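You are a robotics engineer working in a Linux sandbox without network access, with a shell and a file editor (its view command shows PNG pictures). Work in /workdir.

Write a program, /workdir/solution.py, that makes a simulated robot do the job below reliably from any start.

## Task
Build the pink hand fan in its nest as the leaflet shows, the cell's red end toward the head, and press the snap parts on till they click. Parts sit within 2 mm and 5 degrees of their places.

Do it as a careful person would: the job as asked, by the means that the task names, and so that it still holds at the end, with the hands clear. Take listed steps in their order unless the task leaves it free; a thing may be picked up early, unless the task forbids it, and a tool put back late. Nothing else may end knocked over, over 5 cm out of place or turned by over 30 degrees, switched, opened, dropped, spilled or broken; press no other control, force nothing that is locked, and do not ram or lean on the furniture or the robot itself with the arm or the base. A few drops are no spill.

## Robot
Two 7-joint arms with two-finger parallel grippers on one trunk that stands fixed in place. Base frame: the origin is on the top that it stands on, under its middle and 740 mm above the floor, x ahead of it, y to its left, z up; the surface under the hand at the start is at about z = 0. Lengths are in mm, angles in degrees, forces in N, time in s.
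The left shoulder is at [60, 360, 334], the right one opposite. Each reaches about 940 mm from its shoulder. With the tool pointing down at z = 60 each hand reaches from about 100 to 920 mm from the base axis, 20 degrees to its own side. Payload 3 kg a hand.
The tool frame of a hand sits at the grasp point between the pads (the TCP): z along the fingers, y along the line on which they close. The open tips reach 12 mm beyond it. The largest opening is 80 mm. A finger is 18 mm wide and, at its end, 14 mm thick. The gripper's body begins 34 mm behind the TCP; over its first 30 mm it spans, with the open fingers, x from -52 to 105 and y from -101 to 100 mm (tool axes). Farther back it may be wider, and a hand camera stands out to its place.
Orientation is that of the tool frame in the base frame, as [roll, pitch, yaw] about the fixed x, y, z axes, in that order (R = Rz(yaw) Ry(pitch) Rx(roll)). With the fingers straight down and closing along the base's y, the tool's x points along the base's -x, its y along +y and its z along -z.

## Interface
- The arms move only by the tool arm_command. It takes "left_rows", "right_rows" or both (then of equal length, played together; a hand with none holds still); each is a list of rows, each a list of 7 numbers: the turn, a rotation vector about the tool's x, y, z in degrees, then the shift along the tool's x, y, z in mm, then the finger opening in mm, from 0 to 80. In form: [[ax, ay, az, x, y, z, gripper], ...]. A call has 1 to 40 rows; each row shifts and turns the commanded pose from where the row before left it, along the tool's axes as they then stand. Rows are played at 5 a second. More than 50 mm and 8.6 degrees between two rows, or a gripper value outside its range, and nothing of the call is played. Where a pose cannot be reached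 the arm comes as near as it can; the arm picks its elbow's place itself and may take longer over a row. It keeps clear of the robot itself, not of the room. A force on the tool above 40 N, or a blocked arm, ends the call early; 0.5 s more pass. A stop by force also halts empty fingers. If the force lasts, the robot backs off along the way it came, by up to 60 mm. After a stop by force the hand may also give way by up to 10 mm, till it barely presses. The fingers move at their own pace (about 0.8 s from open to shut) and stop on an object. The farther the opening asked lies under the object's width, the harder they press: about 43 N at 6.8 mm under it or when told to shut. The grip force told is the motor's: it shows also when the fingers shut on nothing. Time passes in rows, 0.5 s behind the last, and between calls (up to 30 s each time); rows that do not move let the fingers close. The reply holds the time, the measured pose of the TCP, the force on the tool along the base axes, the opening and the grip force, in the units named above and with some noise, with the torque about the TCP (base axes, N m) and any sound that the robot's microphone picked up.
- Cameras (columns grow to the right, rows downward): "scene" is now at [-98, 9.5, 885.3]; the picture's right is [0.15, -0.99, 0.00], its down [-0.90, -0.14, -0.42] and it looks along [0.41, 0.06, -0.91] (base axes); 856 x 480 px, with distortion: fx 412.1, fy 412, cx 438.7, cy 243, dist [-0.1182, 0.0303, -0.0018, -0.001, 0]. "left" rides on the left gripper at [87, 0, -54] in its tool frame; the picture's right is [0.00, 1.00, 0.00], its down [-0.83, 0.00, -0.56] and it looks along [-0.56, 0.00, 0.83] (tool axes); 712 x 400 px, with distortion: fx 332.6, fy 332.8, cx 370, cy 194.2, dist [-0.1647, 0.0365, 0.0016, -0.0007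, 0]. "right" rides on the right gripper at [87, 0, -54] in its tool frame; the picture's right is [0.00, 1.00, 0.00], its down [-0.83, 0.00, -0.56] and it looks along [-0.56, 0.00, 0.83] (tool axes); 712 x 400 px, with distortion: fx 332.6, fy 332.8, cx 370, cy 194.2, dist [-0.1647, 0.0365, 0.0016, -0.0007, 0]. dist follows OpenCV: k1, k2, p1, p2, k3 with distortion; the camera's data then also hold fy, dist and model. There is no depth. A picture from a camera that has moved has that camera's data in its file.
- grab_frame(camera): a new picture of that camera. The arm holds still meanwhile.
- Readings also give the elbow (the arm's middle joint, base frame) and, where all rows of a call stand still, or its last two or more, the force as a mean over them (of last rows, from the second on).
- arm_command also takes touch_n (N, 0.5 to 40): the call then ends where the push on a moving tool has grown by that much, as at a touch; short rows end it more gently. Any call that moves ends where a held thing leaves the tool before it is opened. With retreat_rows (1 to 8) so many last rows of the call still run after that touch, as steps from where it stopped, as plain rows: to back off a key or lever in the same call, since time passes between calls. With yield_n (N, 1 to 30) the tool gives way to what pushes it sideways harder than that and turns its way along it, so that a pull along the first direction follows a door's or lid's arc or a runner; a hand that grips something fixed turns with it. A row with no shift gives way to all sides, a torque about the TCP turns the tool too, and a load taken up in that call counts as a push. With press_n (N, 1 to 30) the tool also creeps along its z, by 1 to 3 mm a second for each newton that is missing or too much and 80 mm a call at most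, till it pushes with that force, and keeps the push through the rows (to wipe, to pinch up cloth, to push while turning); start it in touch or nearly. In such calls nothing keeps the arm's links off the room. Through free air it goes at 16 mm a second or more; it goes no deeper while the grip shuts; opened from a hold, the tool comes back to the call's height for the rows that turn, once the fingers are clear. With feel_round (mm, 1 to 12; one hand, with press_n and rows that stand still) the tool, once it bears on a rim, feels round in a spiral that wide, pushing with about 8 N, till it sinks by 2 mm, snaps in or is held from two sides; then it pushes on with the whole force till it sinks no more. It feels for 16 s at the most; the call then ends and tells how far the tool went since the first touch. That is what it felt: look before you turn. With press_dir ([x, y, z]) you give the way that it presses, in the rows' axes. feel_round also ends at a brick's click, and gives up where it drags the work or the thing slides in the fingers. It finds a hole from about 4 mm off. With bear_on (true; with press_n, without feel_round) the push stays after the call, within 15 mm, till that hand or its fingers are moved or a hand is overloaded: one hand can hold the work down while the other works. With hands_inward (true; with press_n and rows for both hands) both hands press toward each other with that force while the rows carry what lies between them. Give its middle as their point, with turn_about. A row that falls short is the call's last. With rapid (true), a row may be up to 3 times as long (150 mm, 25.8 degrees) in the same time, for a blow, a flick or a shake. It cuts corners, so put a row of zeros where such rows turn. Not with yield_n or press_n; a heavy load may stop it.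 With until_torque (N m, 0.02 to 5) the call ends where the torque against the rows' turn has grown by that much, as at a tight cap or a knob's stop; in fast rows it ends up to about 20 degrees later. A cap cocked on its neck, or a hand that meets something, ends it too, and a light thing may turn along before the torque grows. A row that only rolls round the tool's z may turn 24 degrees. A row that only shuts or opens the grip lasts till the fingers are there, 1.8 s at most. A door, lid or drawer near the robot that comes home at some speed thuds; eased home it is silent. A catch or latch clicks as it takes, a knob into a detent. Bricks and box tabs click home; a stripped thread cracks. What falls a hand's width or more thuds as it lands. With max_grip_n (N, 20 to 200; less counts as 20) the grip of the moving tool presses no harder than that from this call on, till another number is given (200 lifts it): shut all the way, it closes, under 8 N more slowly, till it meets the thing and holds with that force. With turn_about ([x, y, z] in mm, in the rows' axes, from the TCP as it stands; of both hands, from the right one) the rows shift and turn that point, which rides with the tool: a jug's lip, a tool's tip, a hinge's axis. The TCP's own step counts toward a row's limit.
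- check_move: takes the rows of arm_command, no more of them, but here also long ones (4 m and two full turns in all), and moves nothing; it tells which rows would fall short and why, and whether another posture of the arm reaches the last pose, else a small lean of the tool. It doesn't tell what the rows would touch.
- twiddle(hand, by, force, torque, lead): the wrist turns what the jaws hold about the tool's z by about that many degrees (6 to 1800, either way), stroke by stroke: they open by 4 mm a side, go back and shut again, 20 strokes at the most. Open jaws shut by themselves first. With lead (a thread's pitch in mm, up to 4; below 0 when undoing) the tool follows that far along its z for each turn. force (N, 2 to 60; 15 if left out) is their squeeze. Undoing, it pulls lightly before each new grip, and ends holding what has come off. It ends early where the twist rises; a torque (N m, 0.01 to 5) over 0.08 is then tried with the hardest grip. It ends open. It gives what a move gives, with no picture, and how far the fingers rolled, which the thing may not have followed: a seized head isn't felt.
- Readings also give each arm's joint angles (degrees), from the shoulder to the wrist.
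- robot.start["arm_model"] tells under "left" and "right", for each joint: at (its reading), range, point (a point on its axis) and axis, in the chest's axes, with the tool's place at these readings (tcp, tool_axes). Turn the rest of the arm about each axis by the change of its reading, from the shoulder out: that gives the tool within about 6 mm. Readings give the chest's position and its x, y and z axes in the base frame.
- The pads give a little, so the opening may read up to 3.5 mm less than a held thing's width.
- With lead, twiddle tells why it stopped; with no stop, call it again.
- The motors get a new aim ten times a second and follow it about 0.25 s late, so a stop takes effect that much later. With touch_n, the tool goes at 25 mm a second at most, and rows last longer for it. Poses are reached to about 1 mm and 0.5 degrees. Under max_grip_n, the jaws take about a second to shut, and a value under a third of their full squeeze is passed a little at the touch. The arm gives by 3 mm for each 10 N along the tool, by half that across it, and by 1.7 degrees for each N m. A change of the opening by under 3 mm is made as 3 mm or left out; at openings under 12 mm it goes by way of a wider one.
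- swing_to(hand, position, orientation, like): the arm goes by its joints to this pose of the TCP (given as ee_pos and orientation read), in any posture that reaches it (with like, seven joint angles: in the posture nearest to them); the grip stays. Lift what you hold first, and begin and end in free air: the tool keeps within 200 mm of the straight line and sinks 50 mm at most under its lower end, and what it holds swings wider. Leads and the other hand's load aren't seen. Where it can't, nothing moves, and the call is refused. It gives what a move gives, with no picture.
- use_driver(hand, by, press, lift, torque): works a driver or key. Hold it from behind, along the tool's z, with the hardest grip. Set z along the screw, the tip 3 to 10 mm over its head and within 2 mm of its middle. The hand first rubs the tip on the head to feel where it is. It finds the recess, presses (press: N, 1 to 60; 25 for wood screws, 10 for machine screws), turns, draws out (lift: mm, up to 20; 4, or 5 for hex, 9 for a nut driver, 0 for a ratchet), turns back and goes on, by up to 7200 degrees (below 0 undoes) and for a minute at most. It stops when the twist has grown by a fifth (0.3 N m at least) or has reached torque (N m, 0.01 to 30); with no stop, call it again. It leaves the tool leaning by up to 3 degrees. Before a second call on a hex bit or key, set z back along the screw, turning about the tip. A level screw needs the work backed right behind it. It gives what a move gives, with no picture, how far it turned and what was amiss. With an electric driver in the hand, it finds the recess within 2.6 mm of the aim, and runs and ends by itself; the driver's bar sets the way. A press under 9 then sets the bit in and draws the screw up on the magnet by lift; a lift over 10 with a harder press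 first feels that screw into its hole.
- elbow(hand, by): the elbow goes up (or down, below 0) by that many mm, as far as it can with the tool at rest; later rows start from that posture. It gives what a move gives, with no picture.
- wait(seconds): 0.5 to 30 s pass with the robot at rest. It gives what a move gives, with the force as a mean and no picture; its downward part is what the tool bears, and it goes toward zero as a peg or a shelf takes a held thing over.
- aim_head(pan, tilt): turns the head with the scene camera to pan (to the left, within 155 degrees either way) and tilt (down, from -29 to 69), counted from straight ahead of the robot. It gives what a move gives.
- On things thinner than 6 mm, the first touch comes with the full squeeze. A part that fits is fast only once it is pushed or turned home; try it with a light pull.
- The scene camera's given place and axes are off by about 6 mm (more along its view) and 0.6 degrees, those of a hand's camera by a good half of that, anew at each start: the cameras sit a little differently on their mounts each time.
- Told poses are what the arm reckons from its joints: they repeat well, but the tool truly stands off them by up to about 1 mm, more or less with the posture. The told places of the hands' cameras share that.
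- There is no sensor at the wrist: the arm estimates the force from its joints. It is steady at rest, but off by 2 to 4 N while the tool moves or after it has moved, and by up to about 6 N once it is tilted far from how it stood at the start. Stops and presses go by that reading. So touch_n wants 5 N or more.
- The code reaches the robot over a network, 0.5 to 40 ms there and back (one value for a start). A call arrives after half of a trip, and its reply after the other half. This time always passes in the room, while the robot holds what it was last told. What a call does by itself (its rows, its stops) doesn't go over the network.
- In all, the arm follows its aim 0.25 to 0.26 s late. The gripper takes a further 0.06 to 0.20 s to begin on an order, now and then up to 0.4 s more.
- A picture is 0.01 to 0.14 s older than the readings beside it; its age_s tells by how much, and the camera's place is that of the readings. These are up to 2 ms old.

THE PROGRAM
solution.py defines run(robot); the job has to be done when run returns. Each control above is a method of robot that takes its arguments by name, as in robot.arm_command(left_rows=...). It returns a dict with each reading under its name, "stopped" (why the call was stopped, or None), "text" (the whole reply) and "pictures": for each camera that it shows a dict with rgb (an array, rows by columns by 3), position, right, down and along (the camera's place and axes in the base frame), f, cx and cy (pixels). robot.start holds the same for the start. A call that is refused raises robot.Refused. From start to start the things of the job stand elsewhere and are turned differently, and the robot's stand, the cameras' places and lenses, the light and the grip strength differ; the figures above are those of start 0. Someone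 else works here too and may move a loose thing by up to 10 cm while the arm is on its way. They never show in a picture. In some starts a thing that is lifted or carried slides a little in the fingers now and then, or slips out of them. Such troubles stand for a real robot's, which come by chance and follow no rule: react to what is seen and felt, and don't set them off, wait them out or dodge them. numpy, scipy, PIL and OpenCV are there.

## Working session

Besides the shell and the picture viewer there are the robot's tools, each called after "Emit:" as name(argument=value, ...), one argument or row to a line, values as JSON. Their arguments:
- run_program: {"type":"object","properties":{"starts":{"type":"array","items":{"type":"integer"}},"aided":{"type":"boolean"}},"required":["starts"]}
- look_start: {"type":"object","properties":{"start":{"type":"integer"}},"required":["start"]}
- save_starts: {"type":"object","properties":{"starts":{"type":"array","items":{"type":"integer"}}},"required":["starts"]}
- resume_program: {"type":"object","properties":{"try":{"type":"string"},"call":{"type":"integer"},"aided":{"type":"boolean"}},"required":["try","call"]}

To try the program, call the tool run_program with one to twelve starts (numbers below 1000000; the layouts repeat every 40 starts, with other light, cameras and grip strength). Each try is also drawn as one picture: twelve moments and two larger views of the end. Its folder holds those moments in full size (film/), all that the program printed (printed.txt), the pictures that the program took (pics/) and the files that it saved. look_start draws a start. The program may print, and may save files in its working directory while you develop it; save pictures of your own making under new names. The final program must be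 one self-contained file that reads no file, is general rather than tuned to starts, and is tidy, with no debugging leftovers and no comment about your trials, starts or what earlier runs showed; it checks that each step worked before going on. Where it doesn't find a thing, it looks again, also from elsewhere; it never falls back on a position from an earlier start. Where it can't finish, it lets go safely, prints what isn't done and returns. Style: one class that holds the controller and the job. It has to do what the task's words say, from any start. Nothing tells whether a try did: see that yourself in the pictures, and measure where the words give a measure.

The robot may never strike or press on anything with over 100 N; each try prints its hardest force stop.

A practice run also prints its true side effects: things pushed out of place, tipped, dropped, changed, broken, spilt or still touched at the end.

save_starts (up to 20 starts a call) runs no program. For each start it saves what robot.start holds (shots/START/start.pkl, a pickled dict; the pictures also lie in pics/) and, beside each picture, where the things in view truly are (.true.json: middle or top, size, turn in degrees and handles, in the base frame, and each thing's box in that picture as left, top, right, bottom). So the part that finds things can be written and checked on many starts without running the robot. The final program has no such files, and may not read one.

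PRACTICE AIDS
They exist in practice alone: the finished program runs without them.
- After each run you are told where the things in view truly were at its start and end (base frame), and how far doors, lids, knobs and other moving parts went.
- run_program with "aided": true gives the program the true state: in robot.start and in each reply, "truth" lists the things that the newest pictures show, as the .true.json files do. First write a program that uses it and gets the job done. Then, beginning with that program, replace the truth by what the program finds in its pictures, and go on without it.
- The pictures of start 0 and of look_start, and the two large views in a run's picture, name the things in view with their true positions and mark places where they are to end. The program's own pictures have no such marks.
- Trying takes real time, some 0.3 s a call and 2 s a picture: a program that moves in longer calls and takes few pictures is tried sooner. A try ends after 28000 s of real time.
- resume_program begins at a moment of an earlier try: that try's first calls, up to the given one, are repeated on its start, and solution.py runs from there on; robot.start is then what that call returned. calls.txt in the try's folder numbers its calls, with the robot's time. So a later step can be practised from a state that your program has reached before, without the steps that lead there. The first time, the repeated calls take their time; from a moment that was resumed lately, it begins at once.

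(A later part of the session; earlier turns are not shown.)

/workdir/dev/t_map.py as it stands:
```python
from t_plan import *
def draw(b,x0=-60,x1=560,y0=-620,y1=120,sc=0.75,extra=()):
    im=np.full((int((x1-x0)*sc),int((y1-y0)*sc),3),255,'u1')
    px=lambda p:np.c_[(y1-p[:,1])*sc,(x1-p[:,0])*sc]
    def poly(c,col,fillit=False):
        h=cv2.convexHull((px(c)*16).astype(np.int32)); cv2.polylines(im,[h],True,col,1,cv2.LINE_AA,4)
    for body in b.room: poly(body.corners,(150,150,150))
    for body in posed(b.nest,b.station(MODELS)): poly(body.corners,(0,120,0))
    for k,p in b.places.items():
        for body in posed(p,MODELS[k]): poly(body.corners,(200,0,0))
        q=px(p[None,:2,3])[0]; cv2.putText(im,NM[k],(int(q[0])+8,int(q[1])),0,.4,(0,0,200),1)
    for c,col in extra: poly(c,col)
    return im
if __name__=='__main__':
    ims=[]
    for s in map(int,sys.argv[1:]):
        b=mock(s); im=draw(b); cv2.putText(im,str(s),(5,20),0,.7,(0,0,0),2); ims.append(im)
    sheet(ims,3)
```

```bash
cd /workdir; cat dev/src/80_job*; wc -l dev/src/*
```

```text
class FanBuilder(FanBuilder):  #JOIN
    # ------------------------------------------------------------ taking and setting down

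    def seat_plan(self, side, name, in_hand):
        """The easiest way for an arm to hold a part over its seat: cost, posture and the part's yaw there."""
        bodies, in_tool, options = self.obstacles(name), np.r_[HAND_BALLS, finger_balls(PARTS[name].main.width)], []
        for yaw in PARTS[name].turns:
            goal = self.nest @ self.fan @ PARTS[name].seat @ shift(yaw=yaw) @ inv(in_hand)
            posture, cost = self.posture_for(side, [shift(z=HOVER) @ goal, goal], bodies, in_tool)
            options.append((cost + 0.3 * abs(wrapped(yaw_of(goal @ DOWN) - yaw_of(self.nest))), posture, yaw))
        return min(options, key=lambda option: option[0])

    def plain_grips(self, name):
        """Grips square to a part, from which it can go straight to its seat."""
        main = PARTS[name].main
        for yaw in main.yaws:
            tool = self.places[name] @ main_grip(name, yaw)
            if clearance(placed(tool, HAND_BALLS[:, :3]), HAND_BALLS[:, 3], COLUMNS).min() > 2:
                yield grip_at(tool, main.width, 0, plain=True)

    def leaning_grips(self, name):
        """Grips for a part in a tight spot. A steep one, or one with little between the pads, only draws it out."""
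        pose, part, asides = self.places[name], PARTS[name], np.arange(0, 9.1, 0.5)
        heading = bearing(outward(pose[:3, 3])) if part.round else yaw_of(pose)
        for way, pitch, roll in product(part.spare, (0, 12, -12, 22, -22, 28, -28, 33, -33, 42, 48), (0, 10, -10)):
            sines = np.abs(np.sin(np.radians([pitch, roll])))
            tips, top = placed(pose, [(way.x, 0, way.tips), (way.x, 0, way.top)])
            tips[2] += sines @ (8, way.width / 2 + 20)
            for yaw, skew in product(way.yaws, (0, 10, -10) if abs(pitch) > 25 else (0,)):
                tool = shift(*tips, heading + yaw + skew) @ DOWN @ turn(1, pitch) @ turn(0, roll) @ shift(z=-TIP)
                back = -np.sign(pitch) * unit(tool[:3, 0] * (1, 1, 0))
                centres = placed(tool, HAND_BALLS[:, :3]) + asides[:, None, None] * back
                allowed = asides[clearance(centres, HAND_BALLS[:, 3], COLUMNS).min(1) > 0.8]
                if not len(allowed):
                    continue
                tool = shift(*allowed[0] * back) @ tool
                depth = TIP - placed(inv(tool), top)[2] - sines[1] * way.width / 2
                odd = (3 * tilt_of(inv(pose) @ tool @ DOWN) + 2 * abs(roll) + 3 * abs(skew) + abs(way.x - part.main.x)
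                       + 10 * allowed[0] + 30 * max(0, 4.5 - depth) + 80 * (way.width != part.main.width))
                draws = pitch and pose[2, 3] < 2 and (depth < 2.5 or allowed[0] > 5 or pitch > 40)
                if depth > (0.5 if draws else 2.5):
                    yield grip_at(tool, way.width, odd, drawn=shift(*20 * back + (0, 0, 0.5)) @ tool if draws else None)

    def sweeps(self, name):
        """Ways for one finger of the wide-open hand to sweep a small round part away from an arm's base."""
        pose, way, away = self.places[name], PARTS[name].spare[0], outward(self.places[name][:3, 3])
        if not PARTS[name].round or way.tips > 2 or pose[2, 3] > 2 or norm(away) > 140:
            return
        for yaw, pitch, hand, height in product(range(0, 360, 5), (-33, -28, 42, 48), (1, -1), (4, 5, 6)):
            sweep, along = hand * (36.5 - way.width / 2), np.sign(pitch) * 9 - (height - 0.7) / np.sin(np.radians(pitch))
            tool = shift(*pose[:2, 3], height, bearing(away) + yaw) @ DOWN @ turn(1, pitch) @ shift(along, sweep, -TIP)
            gain = hand * tool[:3, 1] @ unit(away)
            if gain > 0.3 and clearance(placed(tool, HAND_BALLS[:, :3]), HAND_BALLS[:, 3], COLUMNS).min() > 0.8:
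                yield grip_at(tool, way.width, 160 + 20 * height - 100 * gain, sweep=sweep, openings=[79])

    def righting_grips(self, name):
        """Grips for a toppled part. The hand leans one way to take it and the other way to set it down.

        Where there is no room for that, it moves the part as it lies.
        """
        pose, body, tilt = self.places[name], MODELS[name][0].corners, tilt_of(self.places[name])
        along = pose[:3, 0] * max(0, np.ptp(body[:, 0]) / 2 - 20)
        floor = pose[2, 3] - grounded(pose, MODELS[name])[2, 3]
        headings = yaw_of(pose) + np.array(PARTS[name].main.yaws) if tilt > 170 else [bearing(pose[:3, 2])]
        pitches = (-48, -42, -33, -22, -12, 0, 12, 22, 33, 42, 48, 57)
        least = 88 if along.any() or (tilt > 170 and np.ptp(body[:, 0]) > 30) else min(80, tilt - 35)
        for heading, flip, first, last in product(headings, (0, 180), pitches, pitches):
            frame, turned = shift(yaw=heading), last - first if flip else first - last
            if turned and not least < turned < 91:
                continue
            middle = placed(pose, body.mean(0)) + along * np.sign(along @ (frame[:3, 0] + (0, 0, 1)))
            tips = floor + max(1.3, 0.5 + 8 * np.sin(np.radians(abs(first))))
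            depth = min(5, (middle[2] - tips) / np.cos(np.radians(first)))
            tool = shift(*middle, heading + flip) @ DOWN @ turn(1, first) @ shift(z=depth - TIP)
            rest = grounded(DOWN @ turn(1, last) @ inv(tool) @ pose, MODELS[name])
            hand = np.r_[HAND_BALLS + (0, 0, 0, 3), finger_balls(0)]
            fall = max(0, (hand[:, 3] - placed(rest @ inv(pose) @ tool, hand[:, :3])[:, 2]).max())
            if depth > -0.5 and fall < 5:
                rest = shift(*-placed(rest, body.mean(0))[:2], fall) @ rest
                odd = 2 * (90 - turned) + 10 * fall - 10 * depth + (250 + abs(first)) * (not turned) + 50
                yield grip_at(tool, np.ptp(placed(inv(frame) @ pose, body)[:, 1]), odd, rest=rest)

    def clear_grips(self, name, grips):
        """Those of some grips that keep clear of other things, each with the fingers' opening, easiest first."""
        point, clear = self.places[name][None, :3, 3], []
        others = [body for body in self.obstacles(name) if clearance(point, 300.0, [body])[0] < 0]
        itself = posed(self.places[name], MODELS[name])
        for grip, opening in ((grip, opening) for grip in grips for opening in grip.openings):
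            hand = np.concatenate([HAND_BALLS, *map(finger_balls, {opening, min(opening, grip.width + 15)})])
            poses = [grip.tool, grip.tool @ shift(z=-20)] + [grip.drawn] * (grip.drawn is not None)
            path = np.array([placed(pose, hand[:, :3]) for pose in poses])
            gap = np.minimum(self.gaps(path, hand[:, 3], others), path[..., 2] - hand[:, 3] + 10 * (hand[:, 2] > -20))
            gap = (gap - 2 * (hand[:, 2] < -20)).min()
            if gap > 1 and clearance(path[0, :len(HAND_BALLS)], HAND_BALLS[:, 3], itself).min() > 0:
                hover = grip.tool @ shift(z=-HOVER)
                blind = self.is_hidden(placed(grip.tool, (0, -grip.sweep, 0)), hover)
                cost = grip.odd + 10 * max(0, 8 - gap) + 2 * (grip.openings[0] - opening) + 100 * blind
                clear.append(SimpleNamespace(**vars(grip), opening=opening, hover=hover, hand=hand, blind=blind, cost=cost))
        return sorted(clear, key=lambda grip: grip.cost)

    def is_barred(self, side, tool):
        """Whether a grip like this one has failed before."""
        return any(side == other and norm(tool - bad) < 6 and tilt_of(inv(bad) @ tool) < 4
                   and abs(yaw_of(inv(bad) @ tool)) < 10 for other, bad in self.barred)

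    def choose_grip(self, name, for_seat, leaning=True):
        """The best clear and reachable way to take a part, or None."""
        pose, part, onward, options = self.places[name], PARTS[name], {}, []
        upright = tilt_of(pose) < 3 and pose[2, 3] < 2
        kinds = [self.plain_grips(name), chain(self.leaning_grips(name), self.sweeps(name)) if leaning else ()]
        for grips in [self.righting_grips(name)] if is_toppled(pose) else kinds:
            for grip in self.clear_grips(name, grips):
                least = min(onward.values(), default=0) if grip.plain else 400
                if options and grip.cost + least * for_seat > min(option.cost for option in options):
                    break
                for side in (side for side in self.nest_for if not self.is_barred(side, grip.tool)):
                    posture, effort = self.posture_for(side, [grip.hover, grip.tool], self.obstacles(), grip.hand)
                    if posture is None:
                        continue
                    option = SimpleNamespace(**vars(grip), side=side, posture=posture)
                    option.part = shift(*grip.sweep * grip.tool[:3, 1]) @ pose
                    if part.round and name not in TURNS and not is_toppled(pose):
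                        option.part = option.part @ shift(yaw=yaw_of(inv(pose) @ grip.tool @ DOWN))
                    direct = for_seat and upright and grip.plain and not grip.blind
                    way = side, direct, part.round or (inv(grip.tool) @ pose)[0, 0] > 0
                    if way not in onward:
                        onward[way] = min(400, self.seat_plan(side, name, inv(grip.tool) @ option.part)[0]) if direct else 400
                    stretch = max(0, norm((grip.tool[:3, 3] - SHOULDER[side])[:2]) - 620)
                    option.direct = onward[way] < 400
                    option.cost += effort + 0.5 * stretch + onward[way] * for_seat
                    options.append(option)
            if options and min(option.cost for option in options) < 250 + 400 * for_seat:
                break
        return min(options, key=lambda option: option.cost, default=None)

    def hover_over(self, name, for_seat):
        """Finds a part, measures it from close by and returns the grip over which a hand then stands, or None."""
        view, sure, blocked = None, False, 0
        for _ in range(14):
            if name not in self.places and not self.search(name):
                return None
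            grip = self.choose_grip(name, for_seat)
            there = grip is not None and view is not None and self.stands_over(grip)
            if grip is None or (not sure and (there or grip.blind)):
                blocked += grip is None
                view = self.look_down_on(self.places[name][:3, 3], (200, 280)) if blocked < 4 else None
                if view is None and grip is None:
                    return None
            else:
                self.set_fingers(grip.side, grip.opening)
                if there and self.can_glide(grip.side, grip.tool):
                    grip.view = view
                    return grip
                if there or not (self.take_turn(grip.side) and self.travel(grip.side, grip.posture)):
                    self.barred.append((grip.side, grip.tool))
                    continue
                if grip.blind:
                    continue
                view = self.snap(grip.side)
            sure = view is not None and self.examine(view, name)
        return None

    def stands_over(self, grip):
        way = inv(self.tool(grip.side)) @ grip.hover
        return (norm(way[:3, 3]) < 15 and norm(turn_vector(way)) < 20
                and np.abs(self.joints(grip.side) - grip.posture).max() < 30)

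    def note_loose(self):
        """Enters the part that leaves the hand as lying below it."""
        name, pose = self.held.name, self.tool(self.held.side) @ self.held.pose
        self.places[name] = grounded(pose, MODELS[name]) if is_toppled(pose) else shift(*pose[:2, 3], 0, yaw_of(pose))
        self.held = None

    def note_slip(self):
        self.slipped.add(self.held.name)
        self.note_loose()

    def holds(self):
        """Whether a part is in a hand. If the fingers no longer stand at its width, it hangs lower, by a thinner place."""
        if self.held:
            width = self.state[self.held.side + "_grip_width"]
            if width < 0.8:
                self.note_slip()
            elif self.held.firm and abs(width - self.held.width + 1) > 4:
                self.held.firm, self.held.pose = False, shift(z=8) @ self.held.pose
        return self.held is not None

    def reach(self, grip):
        """Feels its way down to a grip and tells whether the hand got there."""
        if all(self.glide(grip.side, grip.tool @ shift(z=-rise), 5, touch_n=8) for rise in (32, 6)):
            self.glide(grip.side, grip.tool, 2, touch_n=8)
        return norm(self.tool(grip.side)[:3, 3] - grip.tool[:3, 3]) < 3

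    def pinch(self, name, grip):
        """Shuts the fingers on a part and tells whether it is between them."""
        self.set_fingers(grip.side, 0)
        in_hand = inv(self.tool(grip.side)) @ grip.part
        in_hand[1, 3] -= placed(in_hand, placed(inv(grip.part) @ grip.tool, (0, 0, TIP)))[1]
        self.held = SimpleNamespace(side=grip.side, name=name, pose=in_hand, width=grip.width, rest=grip.rest, firm=True)
        if self.holds() and not self.held.firm:
            self.note_slip()
        return self.holds()

    def take(self, name, grip):
        """Grips and lifts a part, or only shifts it where the grip is meant for that. Tells whether it is in the hand."""
        side = grip.side
        if not (self.reach(grip) and (grip.sweep or self.pinch(name, grip))):
            self.set_fingers(side, grip.opening)
            self.barred.append((side, grip.tool))
        elif grip.sweep:
            openings = np.arange(grip.width + 4, grip.opening, 4.0)[::-1]
            self.call("arm_command", **{side + "_rows": [[0] * 6 + [opening] for opening in openings.tolist()]})
            self.set_fingers(side, grip.width + 15)
            self.places[name] = grip.part
        elif grip.drawn is not None:
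            self.glide(side, grip.drawn, 3, touch_n=8)
            self.note_loose()
            self.set_fingers(side, grip.opening)
        else:
            del self.places[name]
            if grip.direct:
                self.measure_grip(grip, self.snap(side))
        for goal in (self.tool(side) @ shift(z=-30), grip.hover):
            self.glide(side, goal, 10)
        return self.holds()

    def measure_grip(self, grip, view):
        """Measures how a part sits in the fingers, from the views of it before and after they shut."""
        held, tool = self.held, self.tool(grip.side)
        before, after, stood = inv(grip.view.pose) @ tool, inv(view.pose) @ tool, inv(tool) @ grip.part

        def poses_for(numbers):
            x, y, z, yaw, y_before, yaw_before = numbers
            return [before @ shift(x, y_before, z, yaw_before) @ stood, after @ shift(x, y, z, yaw) @ held.pose]

        turning = 0.6 if held.name in TURNS else 0.01
        numbers, share, _ = fit_edges([grip.view, view], MODELS[held.name], poses_for,
                                      [1.5, 0.3, 0.08, turning, 0.5, turning], (8, 5, 3, 2.5))
        if share > 0.55:
            held.pose = shift(*numbers[:4]) @ held.pose
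        held.view, held.gripped = view, held.pose

    def follow_slide(self, view):
        """Finds how the held part has slid between the pads since it was gripped; False if that can't be told."""
        held, camera = self.held, inv(self.mount[self.held.side])
        model, best, scores = posed(camera @ held.gripped, MODELS[held.name]), np.zeros(3), []
        for reach, step in ((0, 1), ((9, 12, 0), 0.6), ((1.5, 1.5, 6), 0.75), ((0.5, 0.5, 1), 0.25)):
            tries = best + list(product(*(np.arange(-far, far + 0.01, step) for far in np.broadcast_to(reach, 3))))
            slides = [shift(x, 0, z + TIP - 4) @ turn(1, pitch) @ shift(z=4 - TIP) for x, z, pitch in tries]
            merit = follow(held.view, view, model, camera @ slides @ inv(camera)) - np.abs(tries) @ (0.04, 0.004, 0.01)
            best, slide = tries[merit.argmax()], slides[merit.argmax()]
            scores.append(merit.max())
        slid = scores[-1] > scores[0] + 0.07
        held.pose = slide @ held.gripped if slid else held.gripped
        return scores[-1] > 0.3 and not (slid and (abs(best[0]) > 4 or abs(best[2]) > 3))

    def lower(self, side, goal, overshoot, shy=np.eye(4)):
        """Lowers the hand toward a pose and a little beyond until it touches; returns how far above the pose it is."""
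        self.glide(side, shy @ shift(z=35) @ goal)
        for pose, step in ((shy @ shift(z=21), 4), (shift(z=17), 2), (shift(z=11), 3), (shift(z=-overshoot), 1.5)):
            if not self.glide(side, pose @ goal, step, touch_n=7):
                break
        return self.tool(side)[2, 3] - goal[2, 3]

    def let_go(self, side, slack=9):
        """Opens the fingers a little and draws the hand up."""
        self.set_fingers(side, self.state[side + "_grip_width"] + slack)
        self.held = None
        self.glide(side, shift(z=HOVER) @ self.tool(side), 12)

    def is_handy(self, name, places):
        """Whether, with the loose things at these places, a part is easy to fit, or to turn over if it lies toppled."""
        now = self.built, self.places
        self.built, self.places = list(PARTS)[:list(PARTS).index(name)], places
        grip = self.choose_grip(name, True, leaning=False)
        self.built, self.places = now
        return grip is not None and grip.cost < (450 if grip.direct else 650 * is_toppled(places[name]))

    def free_spots(self):
        """Postures and tool poses that stand the held part on the mat, first those from which it is handy."""
        side, name, main = self.held.side, self.held.name, PARTS[self.held.name].main
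        bodies, in_tool = self.obstacles() + COLUMNS, self.tool_balls(side)
        spots = placed(self.nest, [(x, y, 0) for x in range(-300, 100, 25) for y in range(-500, 401, 25)])
        elsewhere = norm((spots - self.tool(side)[:3, 3])[:, :2], axis=1) > 75
        spots = spots[elsewhere & (self.gaps(spots + (0, 0, 5), 35.0, bodies) > 0)]
        awkward = {arm: 2 * np.maximum(np.abs(norm((spots - SHOULDER[arm])[:, :2], axis=1) - 480) - 140, 0) for arm in SIDES}
        onward = [awkward[arm] + min(400, self.seat_plan(arm, name, inv(main_grip(name, yaw)))[0])
                  for arm in self.nest_for for yaw in main.yaws[:2]]
        cramped = np.maximum(240 - cdist(spots[:, :2], [(0, 0), *(SHOULDER[arm][:2] for arm in SIDES)]).min(1), 0)
        cost = 0.2 * norm(spots - self.tool(side)[:3, 3], axis=1) + np.min(onward, 0) + awkward[side] / 2 + 2 * cramped
        hand = np.r_[HAND_BALLS + (0, 0, 0, 8), finger_balls(main.width + 16) + (0, 0, 0, 14)]
        ground = balls(range(-180, 71, 10), range(-60, 61, 10), (3,), 10)
        stand = self.held.rest @ inv(self.held.pose)
        lying = self.held.rest if is_toppled(self.held.rest) else np.eye(4)
        hands = [main_grip(name, 0), stand]
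        around = np.concatenate([ground[clearance(ground[:, :3], 7.0, MODELS[name]) < 0],
                                 *(np.c_[placed(tool, hand[:, :3]), hand[:, 3]] for tool in hands)])
        order, unhandy = np.argsort(cost), []
        for first in range(0, len(order), 8):
            options = []
            for i, yaw in product(order[first:first + 8], yaw_of(self.nest) + np.arange(0, 360, 45)):
                pose = shift(*spots[i], yaw) @ shift(-main.x)
                if self.gaps(placed(pose, around[:, :3]), around[:, 3], bodies).min() > 0:
                    goal = pose @ stand
                    posture, effort = self.posture_for(side, [shift(z=HOVER) @ goal, goal], bodies, in_tool)
                    options += [(cost[i] + effort, pose @ lying, posture, goal)] * (posture is not None)
            for _, pose, posture, goal in sorted(options, key=lambda option: option[0])[:5]:
                if len(unhandy) < 40 and self.is_handy(name, {**self.places, name: pose}):
                    yield posture, goal
                else:
                    unhandy.append((posture, goal))
        yield from unhandy

    def put_aside(self):
        """Stands the held part on a free spot of the mat; False if it is lost on the way."""
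        side, name = self.held.side, self.held.name
        for posture, goal in islice(self.free_spots(), 12):
            arrived = self.travel(side, posture)
            if not self.holds():
                return False
            if arrived and self.can_glide(side, goal):
                self.lower(side, goal, 8)
                kept = self.holds()
                if kept:
                    self.note_loose()
                self.let_go(side, 14)
                return kept
        raise RuntimeError(f"there is no room to set the {name} down")

    # ------------------------------------------------------------ fitting the parts

    def fit_fan(self, view):
        """The pose of the back shell, which has some play in the nest, or of its place there, as a hand's view shows it."""
        fan = [body for name in self.built for body in posed(PARTS[name].seat, MODELS[name])]
        covers, nest = [solid(body.corners) for body in fan], self.nest_for[view.camera]
        fit = fit_pose([view], NEST + posed(self.fan, covers), nest, [1.2, 1.2, 0.6, 0.02, 0.02, 0.2], (8, 5, 3, 2.5))
        nest = fit.pose if fit.share > 0.6 and fit.count > 40 else nest
        if fan:
            shell = len(MODELS["back shell"])
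            blocks = posed(shift(z=-PLATE), [solid(body.corners) for body in NEST])
            fit = fit_pose([view], blocks + fan[:shell] + covers[shell:], nest @ shift(z=PLATE),
                           [0.5, 0.8, 0.02, 0.01, 0.01, 0.4], (4, 2.5, 2.5))
            self.fan = inv(nest) @ fit.pose if fit.share > 0.6 else shift(z=PLATE)
        return nest @ self.fan

    def press(self, side, limit, lowest, rest):
        """Pushes down, harder by steps, until it clicks, the push reaches a limit or the tool sinks to a height."""
        for _ in range(16):
            self.call("arm_command", **{side + "_rows": [[0, 0, 0, 0, 0, 1.2, self.opening[side]]]})
            if self.clicked or self.force(side)[2] - rest > limit or self.tool(side)[2, 3] < lowest:
                break
        slack = max(0.0, self.force(side)[2] - rest) / 3.2
        self.call("arm_command", **{side + "_rows": [[0, 0, 0, 0, 0, -slack, self.opening[side]]]})

    def seat(self, yaw, feel):
        """Measures the held part and its seat from above and lowers the one into the other.

        Returns the tool's pose for the seated part, or None with the hand raised again.
        """
        side, name, part = self.held.side, self.held.name, PARTS[self.held.name]
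        above, view = self.tool(side), self.snap(side)
        if not (self.holds() and self.held.firm and self.follow_slide(view)):
            return None
        view.covers = view.covers + posed(inv(self.mount[side]) @ self.held.pose, MODELS[name])
        fan = self.fit_fan(view)
        goal = fan @ part.seat @ shift(yaw=yaw) @ inv(self.held.pose)
        if not self.can_glide(side, goal):
            return None
        height = self.lower(side, goal, 3, shift(*-part.shy * fan[:3, 0]))
        if feel and part.snaps + 2 < height < part.snaps + 10 and self.holds():
            self.call("arm_command", **{side + "_rows": [[0] * 7] * 3}, press_n=8, feel_round=3)
            height = self.tool(side)[2, 3] - goal[2, 3]
        if height < part.snaps + 2 and self.holds() and self.held.firm:
            return goal
        self.glide(side, shift(z=20) @ self.tool(side), 5)
        self.glide(side, above, 10)
        return None

    def insert(self):
        """Brings the held part to its seat, presses it home and lets go of it. Tells whether that worked."""
        side, name, part = self.held.side, self.held.name, PARTS[self.held.name]
        _, posture, yaw = self.seat_plan(side, name, self.held.pose)
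        if posture is None or not self.travel(side, posture):
            return False
        self.clicked, rest, goal = False, self.force(side)[2], None
        for feel in (False, False, True):
            if goal is None and self.holds() and self.held.firm:
                goal = self.seat(yaw, feel)
        if goal is None:
            return False
        seated = goal @ self.held.pose
        if not part.jolts:
            self.press(side, 28 if part.snaps else 15, goal[2, 3] - 1.5, rest)
        self.let_go(side)
        if part.snaps and not self.clicked:
            top = pose_of(placed(seated, (0, 0, part.thumb[0] + TIP)), goal[:3, :3])
            self.set_fingers(side, part.thumb[1])
            self.lower(side, top, 1)
            self.press(side, 33, top[2, 3] - 3, rest)
            proud = self.tool(side)[2, 3] - top[2, 3]
            self.glide(side, shift(z=HOVER) @ goal, 12)
            if not self.clicked and abs(proud) > 1:
                self.places[name] = shift(z=max(proud, 0)) @ seated
                return False
        self.built.append(name)
        return True

    def move_aside(self, name, only_if_askew=False):
        """Moves a part to a free spot of the mat and tells whether it now lies there."""
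        for _ in range(5):
            grip = self.hover_over(name, False)
            if grip is None:
                return False
            if only_if_askew and tilt_of(grip.part) < 3 and grip.part[2, 3] < 2:
                return True
            if self.take(name, grip) and self.put_aside():
                return True
        return False

    def clear_the_way(self):
        """Moves the parts aside that lie on the nest, on or against other things, or too near the fan to come."""
        for name, part in PARTS.items():
            if name not in self.places:
                continue
            corners = np.concatenate([body.corners for body in posed(self.places[name], MODELS[name])]) * (1, 1, 0)
            gap = clearance(corners, 0.0, posed(self.nest @ shift(z=-5), NEST[:1])).min()
            if gap < 39 and name != "back shell" and not self.is_handy(name, {name: self.places[name]}):
                self.move_aside(name)
            elif part.rides or gap < -4:
                self.move_aside(name, only_if_askew=True)

    def culprits(self, name):
        """The loose parts that may be in the way of one that can't be reached, or lie on one that can't be found."""
        others = [other for other in PARTS if other in self.places and other != name]
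        if name not in self.places:
            return [other for other in others if PARTS[other].rides]
        apart = {other: norm((self.places[other] - self.places[name])[:2, 3]) for other in others}
        return sorted((other for other in others if apart[other] < 150), key=apart.get)

    def install(self, name):
        """Takes a part and fits it, over again where something goes amiss."""
        moved = set()
        for _ in range(9):
            grip = self.hover_over(name, True)
            if grip is None:
                other = next((other for other in self.culprits(name) if other not in moved), None)
                if other is None:
                    raise RuntimeError(f"the {name} " + ("can't be reached" if name in self.places else "was not found"))
                moved.add(other)
                self.move_aside(other)
            elif self.take(name, grip) and grip.direct and self.insert():
                return
            if self.holds():
                self.put_aside()
        raise RuntimeError(f"the {name} would not go into its place")

    def build(self):
        """Does the whole job. Where it can't, it says what is left and sets down what it holds."""
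        try:
            self.get_bearings()
            for side in SIDES:
                self.rise(side)
            for side in SIDES:
                self.calibrate(side)
            self.survey()
            self.clear_the_way()
            for name in PARTS:
                self.install(name)
            print("The fan is built.")
        except Exception as trouble:
            print(f"Stopped: {trouble}. Not fitted: {', '.join(name for name in PARTS if name not in self.built)}.")
        self.stand_clear()

    def stand_clear(self):
        """Lets go of a held part, on a free spot or else on whatever lies below the hand, and parks the arms."""
        with suppress(Exception):
            if self.holds():
                self.put_aside()
        if self.holds():
            side = self.held.side
            self.glide(side, shift(z=-self.tool(side)[2, 3]) @ self.tool(side), 4, touch_n=7)
            self.let_go(side)
        for side in SIDES:
            with suppress(RuntimeError):
                self.park(side)


def run(robot):
    FanBuilder(robot).build()
   17 dev/src/00_head.py
   80 dev/src/10_geom.py
  124 dev/src/20_arm.py
  202 dev/src/30_edges.py
  201 dev/src/40_parts.py
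  124 dev/src/50_maps.py
  256 dev/src/60_class.py
  267 dev/src/70_calib.py
  489 dev/src/80_job.py
 1760 total
```

```bash
cd /workdir; dev/tl 041 1021 "held thing" 40 | cut -c1-220; echo ------; grep -v "^ *$" runs/041_start1022/log.txt | cut -c1-200 | tail -60; ls runs/041_start1022 runs/041_start1022/film
```

```text
  swing left [441. 609.  93.] [-35.  12.   1. 146.  -0.  22.  -3.] [-1. -0.  1.  0. -1. -0.  0.] stopped (left hand): the held thing left the tool; the commanded pose is 
  STOP 235 swing_to stopped (left hand): the held thing left the tool; the commanded pose is now the measured one
 insert False ([441.0, 608.0, 16.0], [0.0, 32.0], -94.0, 0)
 grip front guard ('left', 27, 'direct', 43, 30, 0, '', '', '', [-33, 13, 0, 146, 0, 21, -3]) 0.4
 fit front guard [440.84 607.7   -0.  ] 0 tilt 0 0.93 276
 grip front guard ('left', 28, 'direct', 43, 40, 0, '', '', '', [-33, 13, 0, 146, 0, 21, 7]) 0.4
 gripped [-0.    0.02  0.05  0.  ] ('TRUE', [-0.1, 0.4, 20.3], 0, -44)
 take True 249 28.5 32.8
 slide True [ 0.  0. -0.] [0.74 0.74 0.74 0.74] ('TRUE', [-0.0, 0.3, 20.5], 0, -44)
 fan [0.2  0.01 0.27 0.01] [0.52 1.   0.31]
 lower 1.2 [[-0.7, -0.0, -0.0], [-0.5, -0.1, -0.6], [0.0, -0.0, 4.2]] [0.  0.2 0.8] 258
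 press True 1.0/13 0.2/4 0.2/5 [-0.27  0.19]
 insert True ([414.0, 331.0, 40.0], [24.0, 56.0], -134.0, 0)
===== badge 263 390.2
 grip badge ('right', 106, 'direct', 51, 80, 0, '', '', '', [84, 25, 0, 130, 0, 25, 3]) 0.8
 fit badge [192.97 133.79   0.  ] 0 tilt 0 0.92 68
 grip badge ('right', 40, 'direct', 51, 60, 0, '', '', '', [75, 23, 0, 134, 0, 23, 15]) 0.8
 fit badge [192.79 133.89   0.  ] 0 tilt 0 0.96 71
 grip badge ('right', 34, 'direct', 51, 60, 0, '', '', '', [75, 23, 0, 134, 0, 23, 15]) 0.8
 gripped [ 0.06  0.12 -0.16  0.  ] ('TRUE', [0.1, 0.2, 9.5], 0, -1)
 take True 282 34.6 33.2
 slide True [0. 0. 0.] [0.69 0.71 0.71 0.72] ('TRUE', [0.3, 0.7, 9.1], 0, -2)
 fan [-0.01  0.08 -0.18  0.02] [0.47 0.99 0.21]
 lower 1.4 [[0.1, 0.2, 0.3], [0.1, 0.1, 0.6], [0.4, 0.6, 4.4]] [-0.8  1.1  1.4] 290
 press True 1.1/3 1.1/5 1.1/7 1.1/10 1.1/11 1.1/13 1.0/15 1.0/17 0.9/18 0.8/21 0.7/24 0.6/26 -0.3/26 -0.3/12 [0.53 0.5 ]
 insert True ([414.0, 329.0, 53.0], [48.0, 58.0], -91.0, 0)
===== cell 306 441.9
 search cell
survey 309 rest(289,165) button(135,69) board(391,155)
 search -> True
 grip cell None 0.8
Stopped: the cell can't be reached. Not fitted: cell, switch board, handle shell, push button.
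Traceback (most recent call last):
  File "solution.py", line 1737, in build
    self.install(name)
    ~~~~~~~~~~~~^^^^^^
  File "solution.py", line 1804, in install
    def install(s,n): print('=====',n,s.n,s.state['time']); super().install(n)
                                                            ~~~~~~~~~~~~~~~^^^
  File "solution.py", line 1717, in install
------
--- move aside cell {'only_if_askew': True}
 grip cell ('right', 38, 'aside', 33, 20, 0, '', '', '', [33, 15, 1, 147, -1, 17, 15]) 0.1
 fit cell [ 399.93 -175.44    0.  ] -112 tilt 0 0.75 83
 grip cell ('right', 14, 'aside', 33, 68, 0, '', '', '', [27, 10, 1, 158, -1, 13, -39]) 0.1
 fit cell [ 399.64 -175.22   -0.  ] -112 tilt 0 0.86 93
 grip cell ('right', 2, 'aside', 33, 68, 0, '', '', '', [27, 9, 1, 158, -1, 13, -39]) 0.1
--- move aside switch board {'only_if_askew': True}
 grip switch board ('left', 111, 'aside', 27, -33, 0, '', '', '', [67, 55, 1, 73, -1, 52, 35]) 0.1
  swing left [ 343. -159.  437.] [55.  5.  7. 97. -1. 78. 37.] [-8.  0.  8. -0. -1.  0.  1.] None
 fit switch board [ 338.13 -330.     -0.  ] 136 tilt 0 0.99 80
 grip switch board ('left', 82, 'aside', 27, -134, 0, '', '', '', [69, 55, -1, 74, 1, 51, -67]) 2.7
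 fit switch board [ 338.11 -330.18    0.  ] 136 tilt 0 0.95 81
 grip switch board ('left', 68, 'aside', 27, -134, 0, '', '', '', [69, 55, -2, 74, 2, 51, -67]) 2.3
 handy? handle shell [177. 180.] 83 ('right', 88, np.True_)
 handy? push button [296. -65.] 0 ('left', 69, np.True_)
===== back shell 57 107.5
 grip back shell ('right', 89, 'direct', 49.3, 5, 0, '', '', '', [59, 35, 1, 111, -1, 34, 55]) 0.1
 fit back shell [439.26 182.58   0.03] 6 tilt 0 0.79 123
 grip back shell ('right', 16, 'direct', 49.3, 6, 0, '', '', '', [58, 35, 2, 111, -2, 34, 55]) 0.1
 gripped [-0.08  0.15 -0.21 -0.02] ('TRUE', [-6.3, -0.2, 4.2], 0, 0)
 take True 73 33.2 39.8
  swing right [347.  30.  74.] [ 52.  18.   1. 140.  -0.  22.  53.] [ 1. -0. -1.  0.  1. -0. -1.] stopped (right hand): the held thing left the tool; the commanded pose is now the measured one
  STOP 74 swing_to stopped (right hand): the held thing left the tool; the commanded pose is now the measured one
 insert False ([351.0, 38.0, 25.0], [9.0, 41.0], -85.0, 5)
 grip back shell None 0.5
 fit back shell [410.14  43.61  14.36] 5 tilt 5 0.95 170
 grip back shell ('left', 458, 'aside', 49.3, 5, 5, '', '', '', [50, 13, -1, 147, -6, 25, 59]) 0.1
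 fit back shell [409.96  43.74  14.49] 5 tilt 5 0.96 142
 grip back shell ('left', 456, 'aside', 49.3, 5, 5, '', '', '', [51, 13, -2, 147, -5, 25, 59]) 0.1
 take True 91 33.2 39.9
 handy? back shell [454. 180.] 0 ('left', 18, np.True_)
 lower -0.1 [[-0.1, 0.1, 0.5], [-0.4, 0.3, -0.5], [0.5, 0.1, 7.9]] [1.4 0.3 1. ] 97
 aside back shell True [454.39 179.93  -0.03]
 grip back shell ('left', 11, 'direct', 49.3, 0, 0, '', '', '', [28, 9, 0, 160, 0, 11, 29]) 0.1
 fit back shell [455.5  180.74   0.03] 0 tilt 0 0.93 138
 grip back shell ('left', 11, 'direct', 49.3, 0, 0, '', '', '', [29, 9, 0, 160, 0, 11, 29]) 0.1
 gripped [ 0.03  0.1  -0.15 -0.02] ('TRUE', [-5.2, 0.1, 4.2], 0, 0)
 take True 112 33.2 40.0
  swing left [347.  30.  74.] [ 51.  14.  -1. 149.   0.  18.  49.] [-10.  -2.   1.   4.  -2.  -2.  -6.] stopped (left hand): the held thing left the tool; the commanded pose is now the measured one
  STOP 113 swing_to stopped (left hand): the held thing left the tool; the commanded pose is now the measured one
 insert False ([386.0, 117.0, 17.0], [0.0, 35.0], -89.0, 9)
 grip back shell None 0.4
 fit back shell [445.93 116.61   7.9 ] 1 tilt 9 0.95 162
 grip back shell None 0.4
 fit back shell [446.   116.75   7.46] 1 tilt 9 0.93 176
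 grip back shell None 0.3
 fit back shell [445.99 116.77   7.55] 1 tilt 9 0.94 179
 grip back shell None 0.4
Stopped: the back shell can't be reached. Not fitted: back shell, motor, clamp ring, rotor, front guard, badge, cell, switch board, handle shell, push button.
Traceback (most recent call last):
  File "solution.py", line 1737, in build
    self.install(name)
    ~~~~~~~~~~~~^^^^^^
  File "solution.py", line 1804, in install
    def install(s,n): print('=====',n,s.n,s.state['time']); super().install(n)
                                                            ~~~~~~~~~~~~~~~^^^
  File "solution.py", line 1717, in install
    raise RuntimeError(f"the {name} " + ("can't be reached" if name in self.places else "was not found"))
RuntimeError: the back shell can't be reached
real 316 cpu 72
runs/041_start1022:
calls.txt
film
film.png
log.txt
pics
printed.txt
shots.pkl
solution.py

runs/041_start1022/film:
00_0s.png
01_17s.png
02_32s.png
03_55s.png
04_73s.png
05_85s.png
06_108s.png
07_121s.png
08_149s.png
09_178s.png
10_199s.png
11_230s.png
```

```bash
cd /workdir; cat dev/src/hooks.py 2>/dev/null || cat dev/hooks.py; cat dev/replay.py; cat dev/tl; cat dev/tools.py
```

```text
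import pickle,time,traceback
np.set_printoptions(suppress=True,linewidth=200,precision=2)
def six(T): return np.r_[T[:3,3],turn_vector(T)]
TN={'fan back shell':'back shell','small fan motor':'motor','motor clamp ring':'clamp ring','six-bladed rotor':'rotor','front guard':'front guard','guard badge':'badge','rechargeable cell':'cell','switch board':'switch board','handle shell':'handle shell','push button':'push button','hand fan leaflet':'leaflet','cell rest':'cell rest'}
import builtins
LOG=open('log.txt','w')
def print(*a,**k):
    builtins.print(*a,file=LOG,flush=True)
    if str(a[0]).startswith('Stopped'): builtins.print(traceback.format_exc(),file=LOG,flush=True)
    if str(a[0]).startswith(('The fan','Stopped','real')): builtins.print(*a)
FOLLOW=[]; follow0=follow
def follow(*a):
    r=follow0(*a); FOLLOW.append(r.max()); return r
class Dev(FanBuilder):
    def __init__(s,robot):
        super().__init__(robot); s.shots=[]; s.truth={}; s.note(robot.start); s.tag=''; s.n=0; s.pressing=False; s.log=None
    def note(s,r):
        for t in r.get('truth') or []: s.truth[TN.get(t['name'],t['name'])]=t
    def call(s,c,**a):
        try: r=super().call(c,**a)
        except s.robot.Refused as e:
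            print('  REFUSED',c,a.get('hand'),np.round(a.get('position',0)),np.round(s.joints(a['hand'])).astype(int).tolist() if 'hand' in a else '',np.round(a.get('like',0)).astype(int).tolist(),str(e)[:30]); raise
        s.note(r); s.n+=1
        if c=='swing_to' and (r['stopped'] or np.abs(s.joints(a['hand'])-a['like']).max()>8): print('  swing',a['hand'],np.round(a['position']),np.round(a['like']),np.round(s.joints(a['hand'])-a['like']),r['stopped'])
        if s.pressing and c=='arm_command': side=[k for k in SIDES if k+'_rows' in a][0]; s.plog.append('%.1f/%.0f'%((s.tool(side)-s.goal)[2,3],s.force(side)[2]))
        if r.get('heard') and not s.pressing: print('  HEARD',r['heard'],s.n)
        if r.get('stopped') and 'as much as was asked' not in r['stopped']: print('  STOP',s.n,c,r['stopped'][:200])
        if 'feel_round' in a: print('  FEEL',r['stopped'])
        return r
    def snap(s,cam):
        v=super().snap(cam); d=dict(vars(v)); d['rgb']=np.clip(v.rgb,0,255).astype('u1'); d['tag']=s.tag; d['mount']=s.mount[cam]
        if cam in SIDES: d['tool']=s.tool(cam); d['w']=s.state[cam+'_grip_width']
        d.update(truth=dict(s.truth),nest=s.nest,fan=s.fan,built=list(s.built),places=dict(s.places),held=s.held and {k:v for k,v in vars(s.held).items() if k!='view'},time=s.state['time'],flat=np.packbits(s.flat),room=[solid(b.corners) for b in s.room],leaflet=s.leaflet,nest_for=dict(s.nest_for),joints={k:s.joints(k) for k in SIDES}); s.shots.append(d); return v
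    def route(s,side,goal,refused):
        t=time.process_time(); p=super().route(side,goal,refused); t=time.process_time()-t
        if p is None or len(p)>2 or t>1: print('  route',side,np.round(tool_at(side,goal)[:3,3]),None if p is None else len(p),len(refused),round(t,1))
        return p
    def calibrate(s,side):
        s.tag='nest'; super().calibrate(side); print('calib',side,six(s.mount[side]),six(s.nest_for[side])[[0,1,5]] if side in s.nest_for else None,s.gains[side],s.state['time'])
    def survey(s):
        s.tag='scene'; super().survey(); print('survey',s.n,' '.join(f'{n.split()[-1]}({p[0,3]:.0f},{p[1,3]:.0f})' for n,p in s.places.items()))
    def search(s,n):
        print(' search',n); r=super().search(n); print(' search ->',r); return r
    def install(s,n): print('=====',n,s.n,s.state['time']); super().install(n)
    def hover_over(s,n,f):
        s.tag='hover '+n; return super().hover_over(n,f)
    def choose_grip(s,n,f,leaning=True):
        t=time.process_time(); g=super().choose_grip(n,f,leaning)
        if not leaning: print(' handy?',n,np.round(s.places[n][:2,3]),round(yaw_of(s.places[n])),g and (g.side,round(g.cost),g.direct)); return g
        print(' grip',n,None if g is None else (g.side,round(g.cost),'direct' if g.direct else 'aside',g.opening,round(yaw_of(g.tool@DOWN)),round(tilt_of(g.tool@DOWN)),'drawn' if g.drawn is not None else '','blind' if g.blind else '',g.sweep or '',np.round(g.posture).astype(int).tolist()),round(time.process_time()-t,1)); return g
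    def fit_part(s,v,n,g):
        f=super().fit_part(v,n,g); print(' fit',n,six(f.pose)[:3],round(yaw_of(f.pose)),'tilt',round(tilt_of(f.pose)),round(f.share,2),f.count); return f
    def examine(s,v,n):
        r=super().examine(v,n)
        if not r: print(' unsure',n,n in s.places)
        return r
    def take(s,n,g):
        r=super().take(n,g); print(' take',r,s.n,s.state[g.side+'_grip_width'],s.state[g.side+'_finger_force']); return r
    def measure_grip(s,g,v):
        s.shots[-1]['tag']='gripped '+s.held.name; was=s.held.pose; super().measure_grip(g,v); print(' gripped',six(s.held.pose@inv(was))[[0,1,2,5]],s.rel())
    def rel(s):
        t=s.truth.get(s.held.name)
        return t and ('TRUE',placed(inv(s.tool(s.held.side)),t['centre']).round(1).tolist(),t['tilt'],round(wrapped(t['yaw']+90-yaw_of(s.tool(s.held.side)@DOWN),180)))
    def glide(s,side,goal,step=20.0,**o):
        r=super().glide(side,goal,step,**o)
        if s.log is not None: s.log.append((s.tool(side)-goal)[:3,3].round(1).tolist())
        return r
    def follow_slide(s,v):
        r=super().follow_slide(v); print(' slide',r,six(s.held.pose@inv(s.held.gripped))[[0,2,4]],np.round(FOLLOW[-4:],2),s.rel()); return r
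    def fit_fan(s,v):
        p=super().fit_fan(v); print(' fan',six(inv(s.nest_for[v.camera])@p@inv(s.fan))[[0,1,2,5]],six(s.fan)[[0,1,5]]); return p
    def lower(s,side,goal,*o):
        s.log=[]; h=super().lower(side,goal,*o); s.goal=goal; print(' lower',round(h,1),s.log[-3:],s.force(side),s.n); s.log=None; return h
    def press(s,side,limit,lowest,rest):
        n=s.n; s.plog=[]; s.pressing=True; super().press(side,limit,lowest,rest); s.pressing=False; print(' press',s.clicked,' '.join(s.plog),(s.tool(side)-s.goal)[:2,3])
    def insert(s):
        s.tag='over '+s.held.name; n=s.held.name; side=s.held.side; r=super().insert()
        if r and n=='push button': s.tag='final'; s.snap(side)
        t=s.truth.get(n); print(' insert',r,t and (t['centre'],t['foot_top_z'],t['yaw'],t['tilt'])); return r
    def move_aside(s,n,**k): print('--- move aside',n,k); return super().move_aside(n,**k)
    def put_aside(s):
        n=s.held.name; s.tag='aside '+n; r=super().put_aside(); print(' aside',n,r,six(s.places[n])[[0,1,5]] if n in s.places else None); return r
def run(robot):
    x=Dev(robot); t=time.time()
    try: x.build()
    finally: pickle.dump(x.shots,open('shots.pkl','wb')); print('real',round(time.time()-t),'cpu',round(time.process_time()))
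from t_map import *
def replay(run,i):
    """The builder as it stood at shot i."""
    S=load(run); s=int(run.split('start')[1])%40; d=pickle.load(open(f'/workdir/shots/{s}/start.pkl','rb')); b=FanBuilder(SimpleNamespace(start=d))
    i%=len(S); v=S[i]
    for side in SIDES: b.state[side+'_joint angles']=PARKED; b.nest_for[side]=v.nest
    if hasattr(v,'flat'):
        b.room=v.room; b.leaflet=v.leaflet; b.nest_for=v.nest_for; b.flat=np.unpackbits(v.flat)[:np.prod(MAP_SHAPE)].reshape(MAP_SHAPE)>0; b.nest=v.nest; b.places=dict(v.places); b.built=list(v.built); b.fan=v.fan
        unknown=cv2.morphologyEx((~b.flat).astype(np.uint8),cv2.MORPH_OPEN,np.ones((5,5))); b.clutter=CELL*cv2.distanceTransform(1-unknown,cv2.DIST_L2,5)
        return b,S
    for k,u in enumerate(S[:i+1]):
        if u.tag=='nest' or u.held: continue
        w=S[min(k+1,i)]; b.nest=w.nest; b.places=dict(w.places); b.built=list(w.built); b.fan=w.fan
        if u.camera=='scene': b.find_room(u); b.flat=footprints()
        b.carve(u)
    b.places=dict(v.places); b.built=list(v.built); b.fan=v.fan
    return b,S
def around(b,p,r=200,sc=1.5):
    im=draw(b,p[0]-r,p[0]+r,p[1]-r,p[1]+r,sc); g=np.indices(im.shape[:2]).transpose(1,2,0)/sc
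    row,col=map_cells(np.dstack([p[0]+r-g[...,0],p[1]+r-g[...,1]])); im[b.clutter[row,col]==0]//=2; return im
def why(b,name,n=8):
    G=list(b.plain_grips(name))+list(b.leaning_grips(name)); print(len(G),'grips')
    for g in sorted(G,key=lambda g:g.odd)[:n]:
        hand=np.r_[HAND_BALLS,finger_balls(g.width+9)]; P=placed(g.tool,hand[:,:3]); gap=b.gaps(P,hand[:,3],b.obstacles(name)); t=P[:,2]-hand[:,3]+10*(hand[:,2]>-20)
        print(round(g.odd),g.width,g.tool[:3,3],g.tool[:3,2],round(gap.min(),1),hand[gap.argmin()],round(t.min(),1),[round(min(999,b.posture_for(side,[g.tool@shift(z=-HOVER),g.tool],b.obstacles(),hand)[1])) for side in SIDES])
#!/bin/bash
# tl RUN START PATTERN [N]: log from the first line matching PATTERN
awk -v p="$3" 'f||$0~p{f=1;print}' /workdir/runs/$1_start$2/log.txt | cut -c1-${5:-170} | head -${4:-40}
np.set_printoptions(suppress=True,linewidth=200,precision=2)
def show(im,gain=1.0): return np.clip(im[...,::-1]*gain,0,255).astype('u1').copy()
def overlay(view,model,pose,size=400,reach=2.5,gain=1.0,pad=12):
    pc=inv(view.pose)@pose; point,pix,nrm,w=find_edges(view,model,pc,reach); q=project(view,placed(pc,point))
    if not len(q): return np.zeros((size,size,3),'u1')
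    c=(q.max(0)+q.min(0))/2; r=(q.max(0)-q.min(0)).max()/2+pad; sc=size/(2*r)
    M=np.array([[-sc,0,size/2+sc*c[0]],[0,-sc,size/2+sc*c[1]]])
    im=cv2.warpAffine(show(view.rgb,gain),M,(size,size),flags=cv2.INTER_CUBIC)
    f=lambda u:tuple(int(round(v)) for v in M@[u[0],u[1],1])
    for a,b,k in zip(q,pix,w):
        if k>0: cv2.line(im,f(a),f(b),(0,0,255),1)
        cv2.circle(im,f(a),1,(255,255,0) if k>.3 else (255,0,255),-1)
    return im
def sheet(ims,n,path='/workdir/pics/a.png'):
    ims=list(ims)+[0*ims[0]]*(-len(ims)%n); cv2.imwrite(path,np.vstack([np.hstack(ims[i:i+n]) for i in range(0,len(ims),n)]))
def six(T): return np.r_[T[:3,3],turn_vector(T)]
def startview(s,cam='scene',gain=1.3):
    d=pickle.load(open(f'/workdir/shots/{s}/start.pkl','rb')); p=d['pictures'][cam]
    R=Rotation.from_matrix(np.array([p['right'],p['down'],p['along']]).T).as_matrix()
    v=SimpleNamespace(camera=cam,pose=pose_of(p['position'],R),rgb=p['rgb'].astype('f4')*gain,focal=np.array([p['f'],p['fy']]),centre=np.array([p['cx'],p['cy']]),dist=p['dist'],covers=[],busy=False)
    if cam!='scene': v.covers=posed(inv(v.pose)@pose_of(d[cam+'_ee_pos'],Rotation.from_euler('xyz',d[cam+'_orientation'],degrees=True).as_matrix()),finger_bodies(80))
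    return v
def upright(im): return np.ascontiguousarray(im[::-1,::-1])
NM={'back shell':'back','motor':'motor','clamp ring':'ring','rotor':'rotor','front guard':'guard','badge':'badge','cell':'cell','switch board':'board','handle shell':'handle','push button':'button','cell rest':'rest'}
CX={'back shell':-60,'switch board':-4}
def load(run):
    S=pickle.load(open(glob.glob(f'/workdir/runs/{run}*/shots.pkl')[0],'rb'))
    return [SimpleNamespace(**{'busy':False,**s,'rgb':s['rgb'].astype('f4')}) for s in S]
def load_rigid(run):
    S=load(run)
    for side in SIDES:
        V=[v for v in S if v.camera==side]
        if len(V)<3: continue
        off=np.mean([(v.pose@inv(v.mount))[:3,3]-placed(v.tool,(86.6,0,-53.6)) for v in V],0)*(1,1,0)
        M=[inv(v.tool)@shift(*-off)@v.pose@inv(v.mount) for v in V]
        m=pose_of(np.mean([k[:3,3] for k in M],0),Rotation.from_matrix([k[:3,:3] for k in M]).mean().as_matrix())
        for v in V:
            v.pose=v.tool@m@v.mount; v.off=off; v.covers=posed(inv(v.pose)@v.tool,finger_bodies(v.w))
    return S
def wire(im,v,b,col,M):
    c=b.corners; n=len(c)//2
    for i in range(n):
        for p,q in ((c[i],c[(i+1)%n]),(c[n+i],c[n+(i+1)%n]))+(((c[i],c[n+i]),) if n<6 else ()):
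            pts=placed(inv(v.pose),np.linspace(p,q,20)); ok=in_sight(v,pts,-200)
            if ok.sum()>1: cv2.polylines(im,[(project(v,pts[ok])@M[:,:2].T+M[:,2]).astype(np.int32)],False,col,1)
def crop(v,P,half,size,gain=1.2,bodies=()):
    p=placed(inv(v.pose),P); c=project(v,p); sc=size/(2*half*v.focal[0]/p[2])*(1 if v.camera=='scene' else -1)
    M=np.array([[sc,0,size/2-sc*c[0]],[0,sc,size/2-sc*c[1]]]); im=cv2.warpAffine(show(v.rgb,gain),M,(size,size),flags=cv2.INTER_CUBIC)
    for b in bodies: wire(im,v,b,(0,255,255),M)
    return im
```

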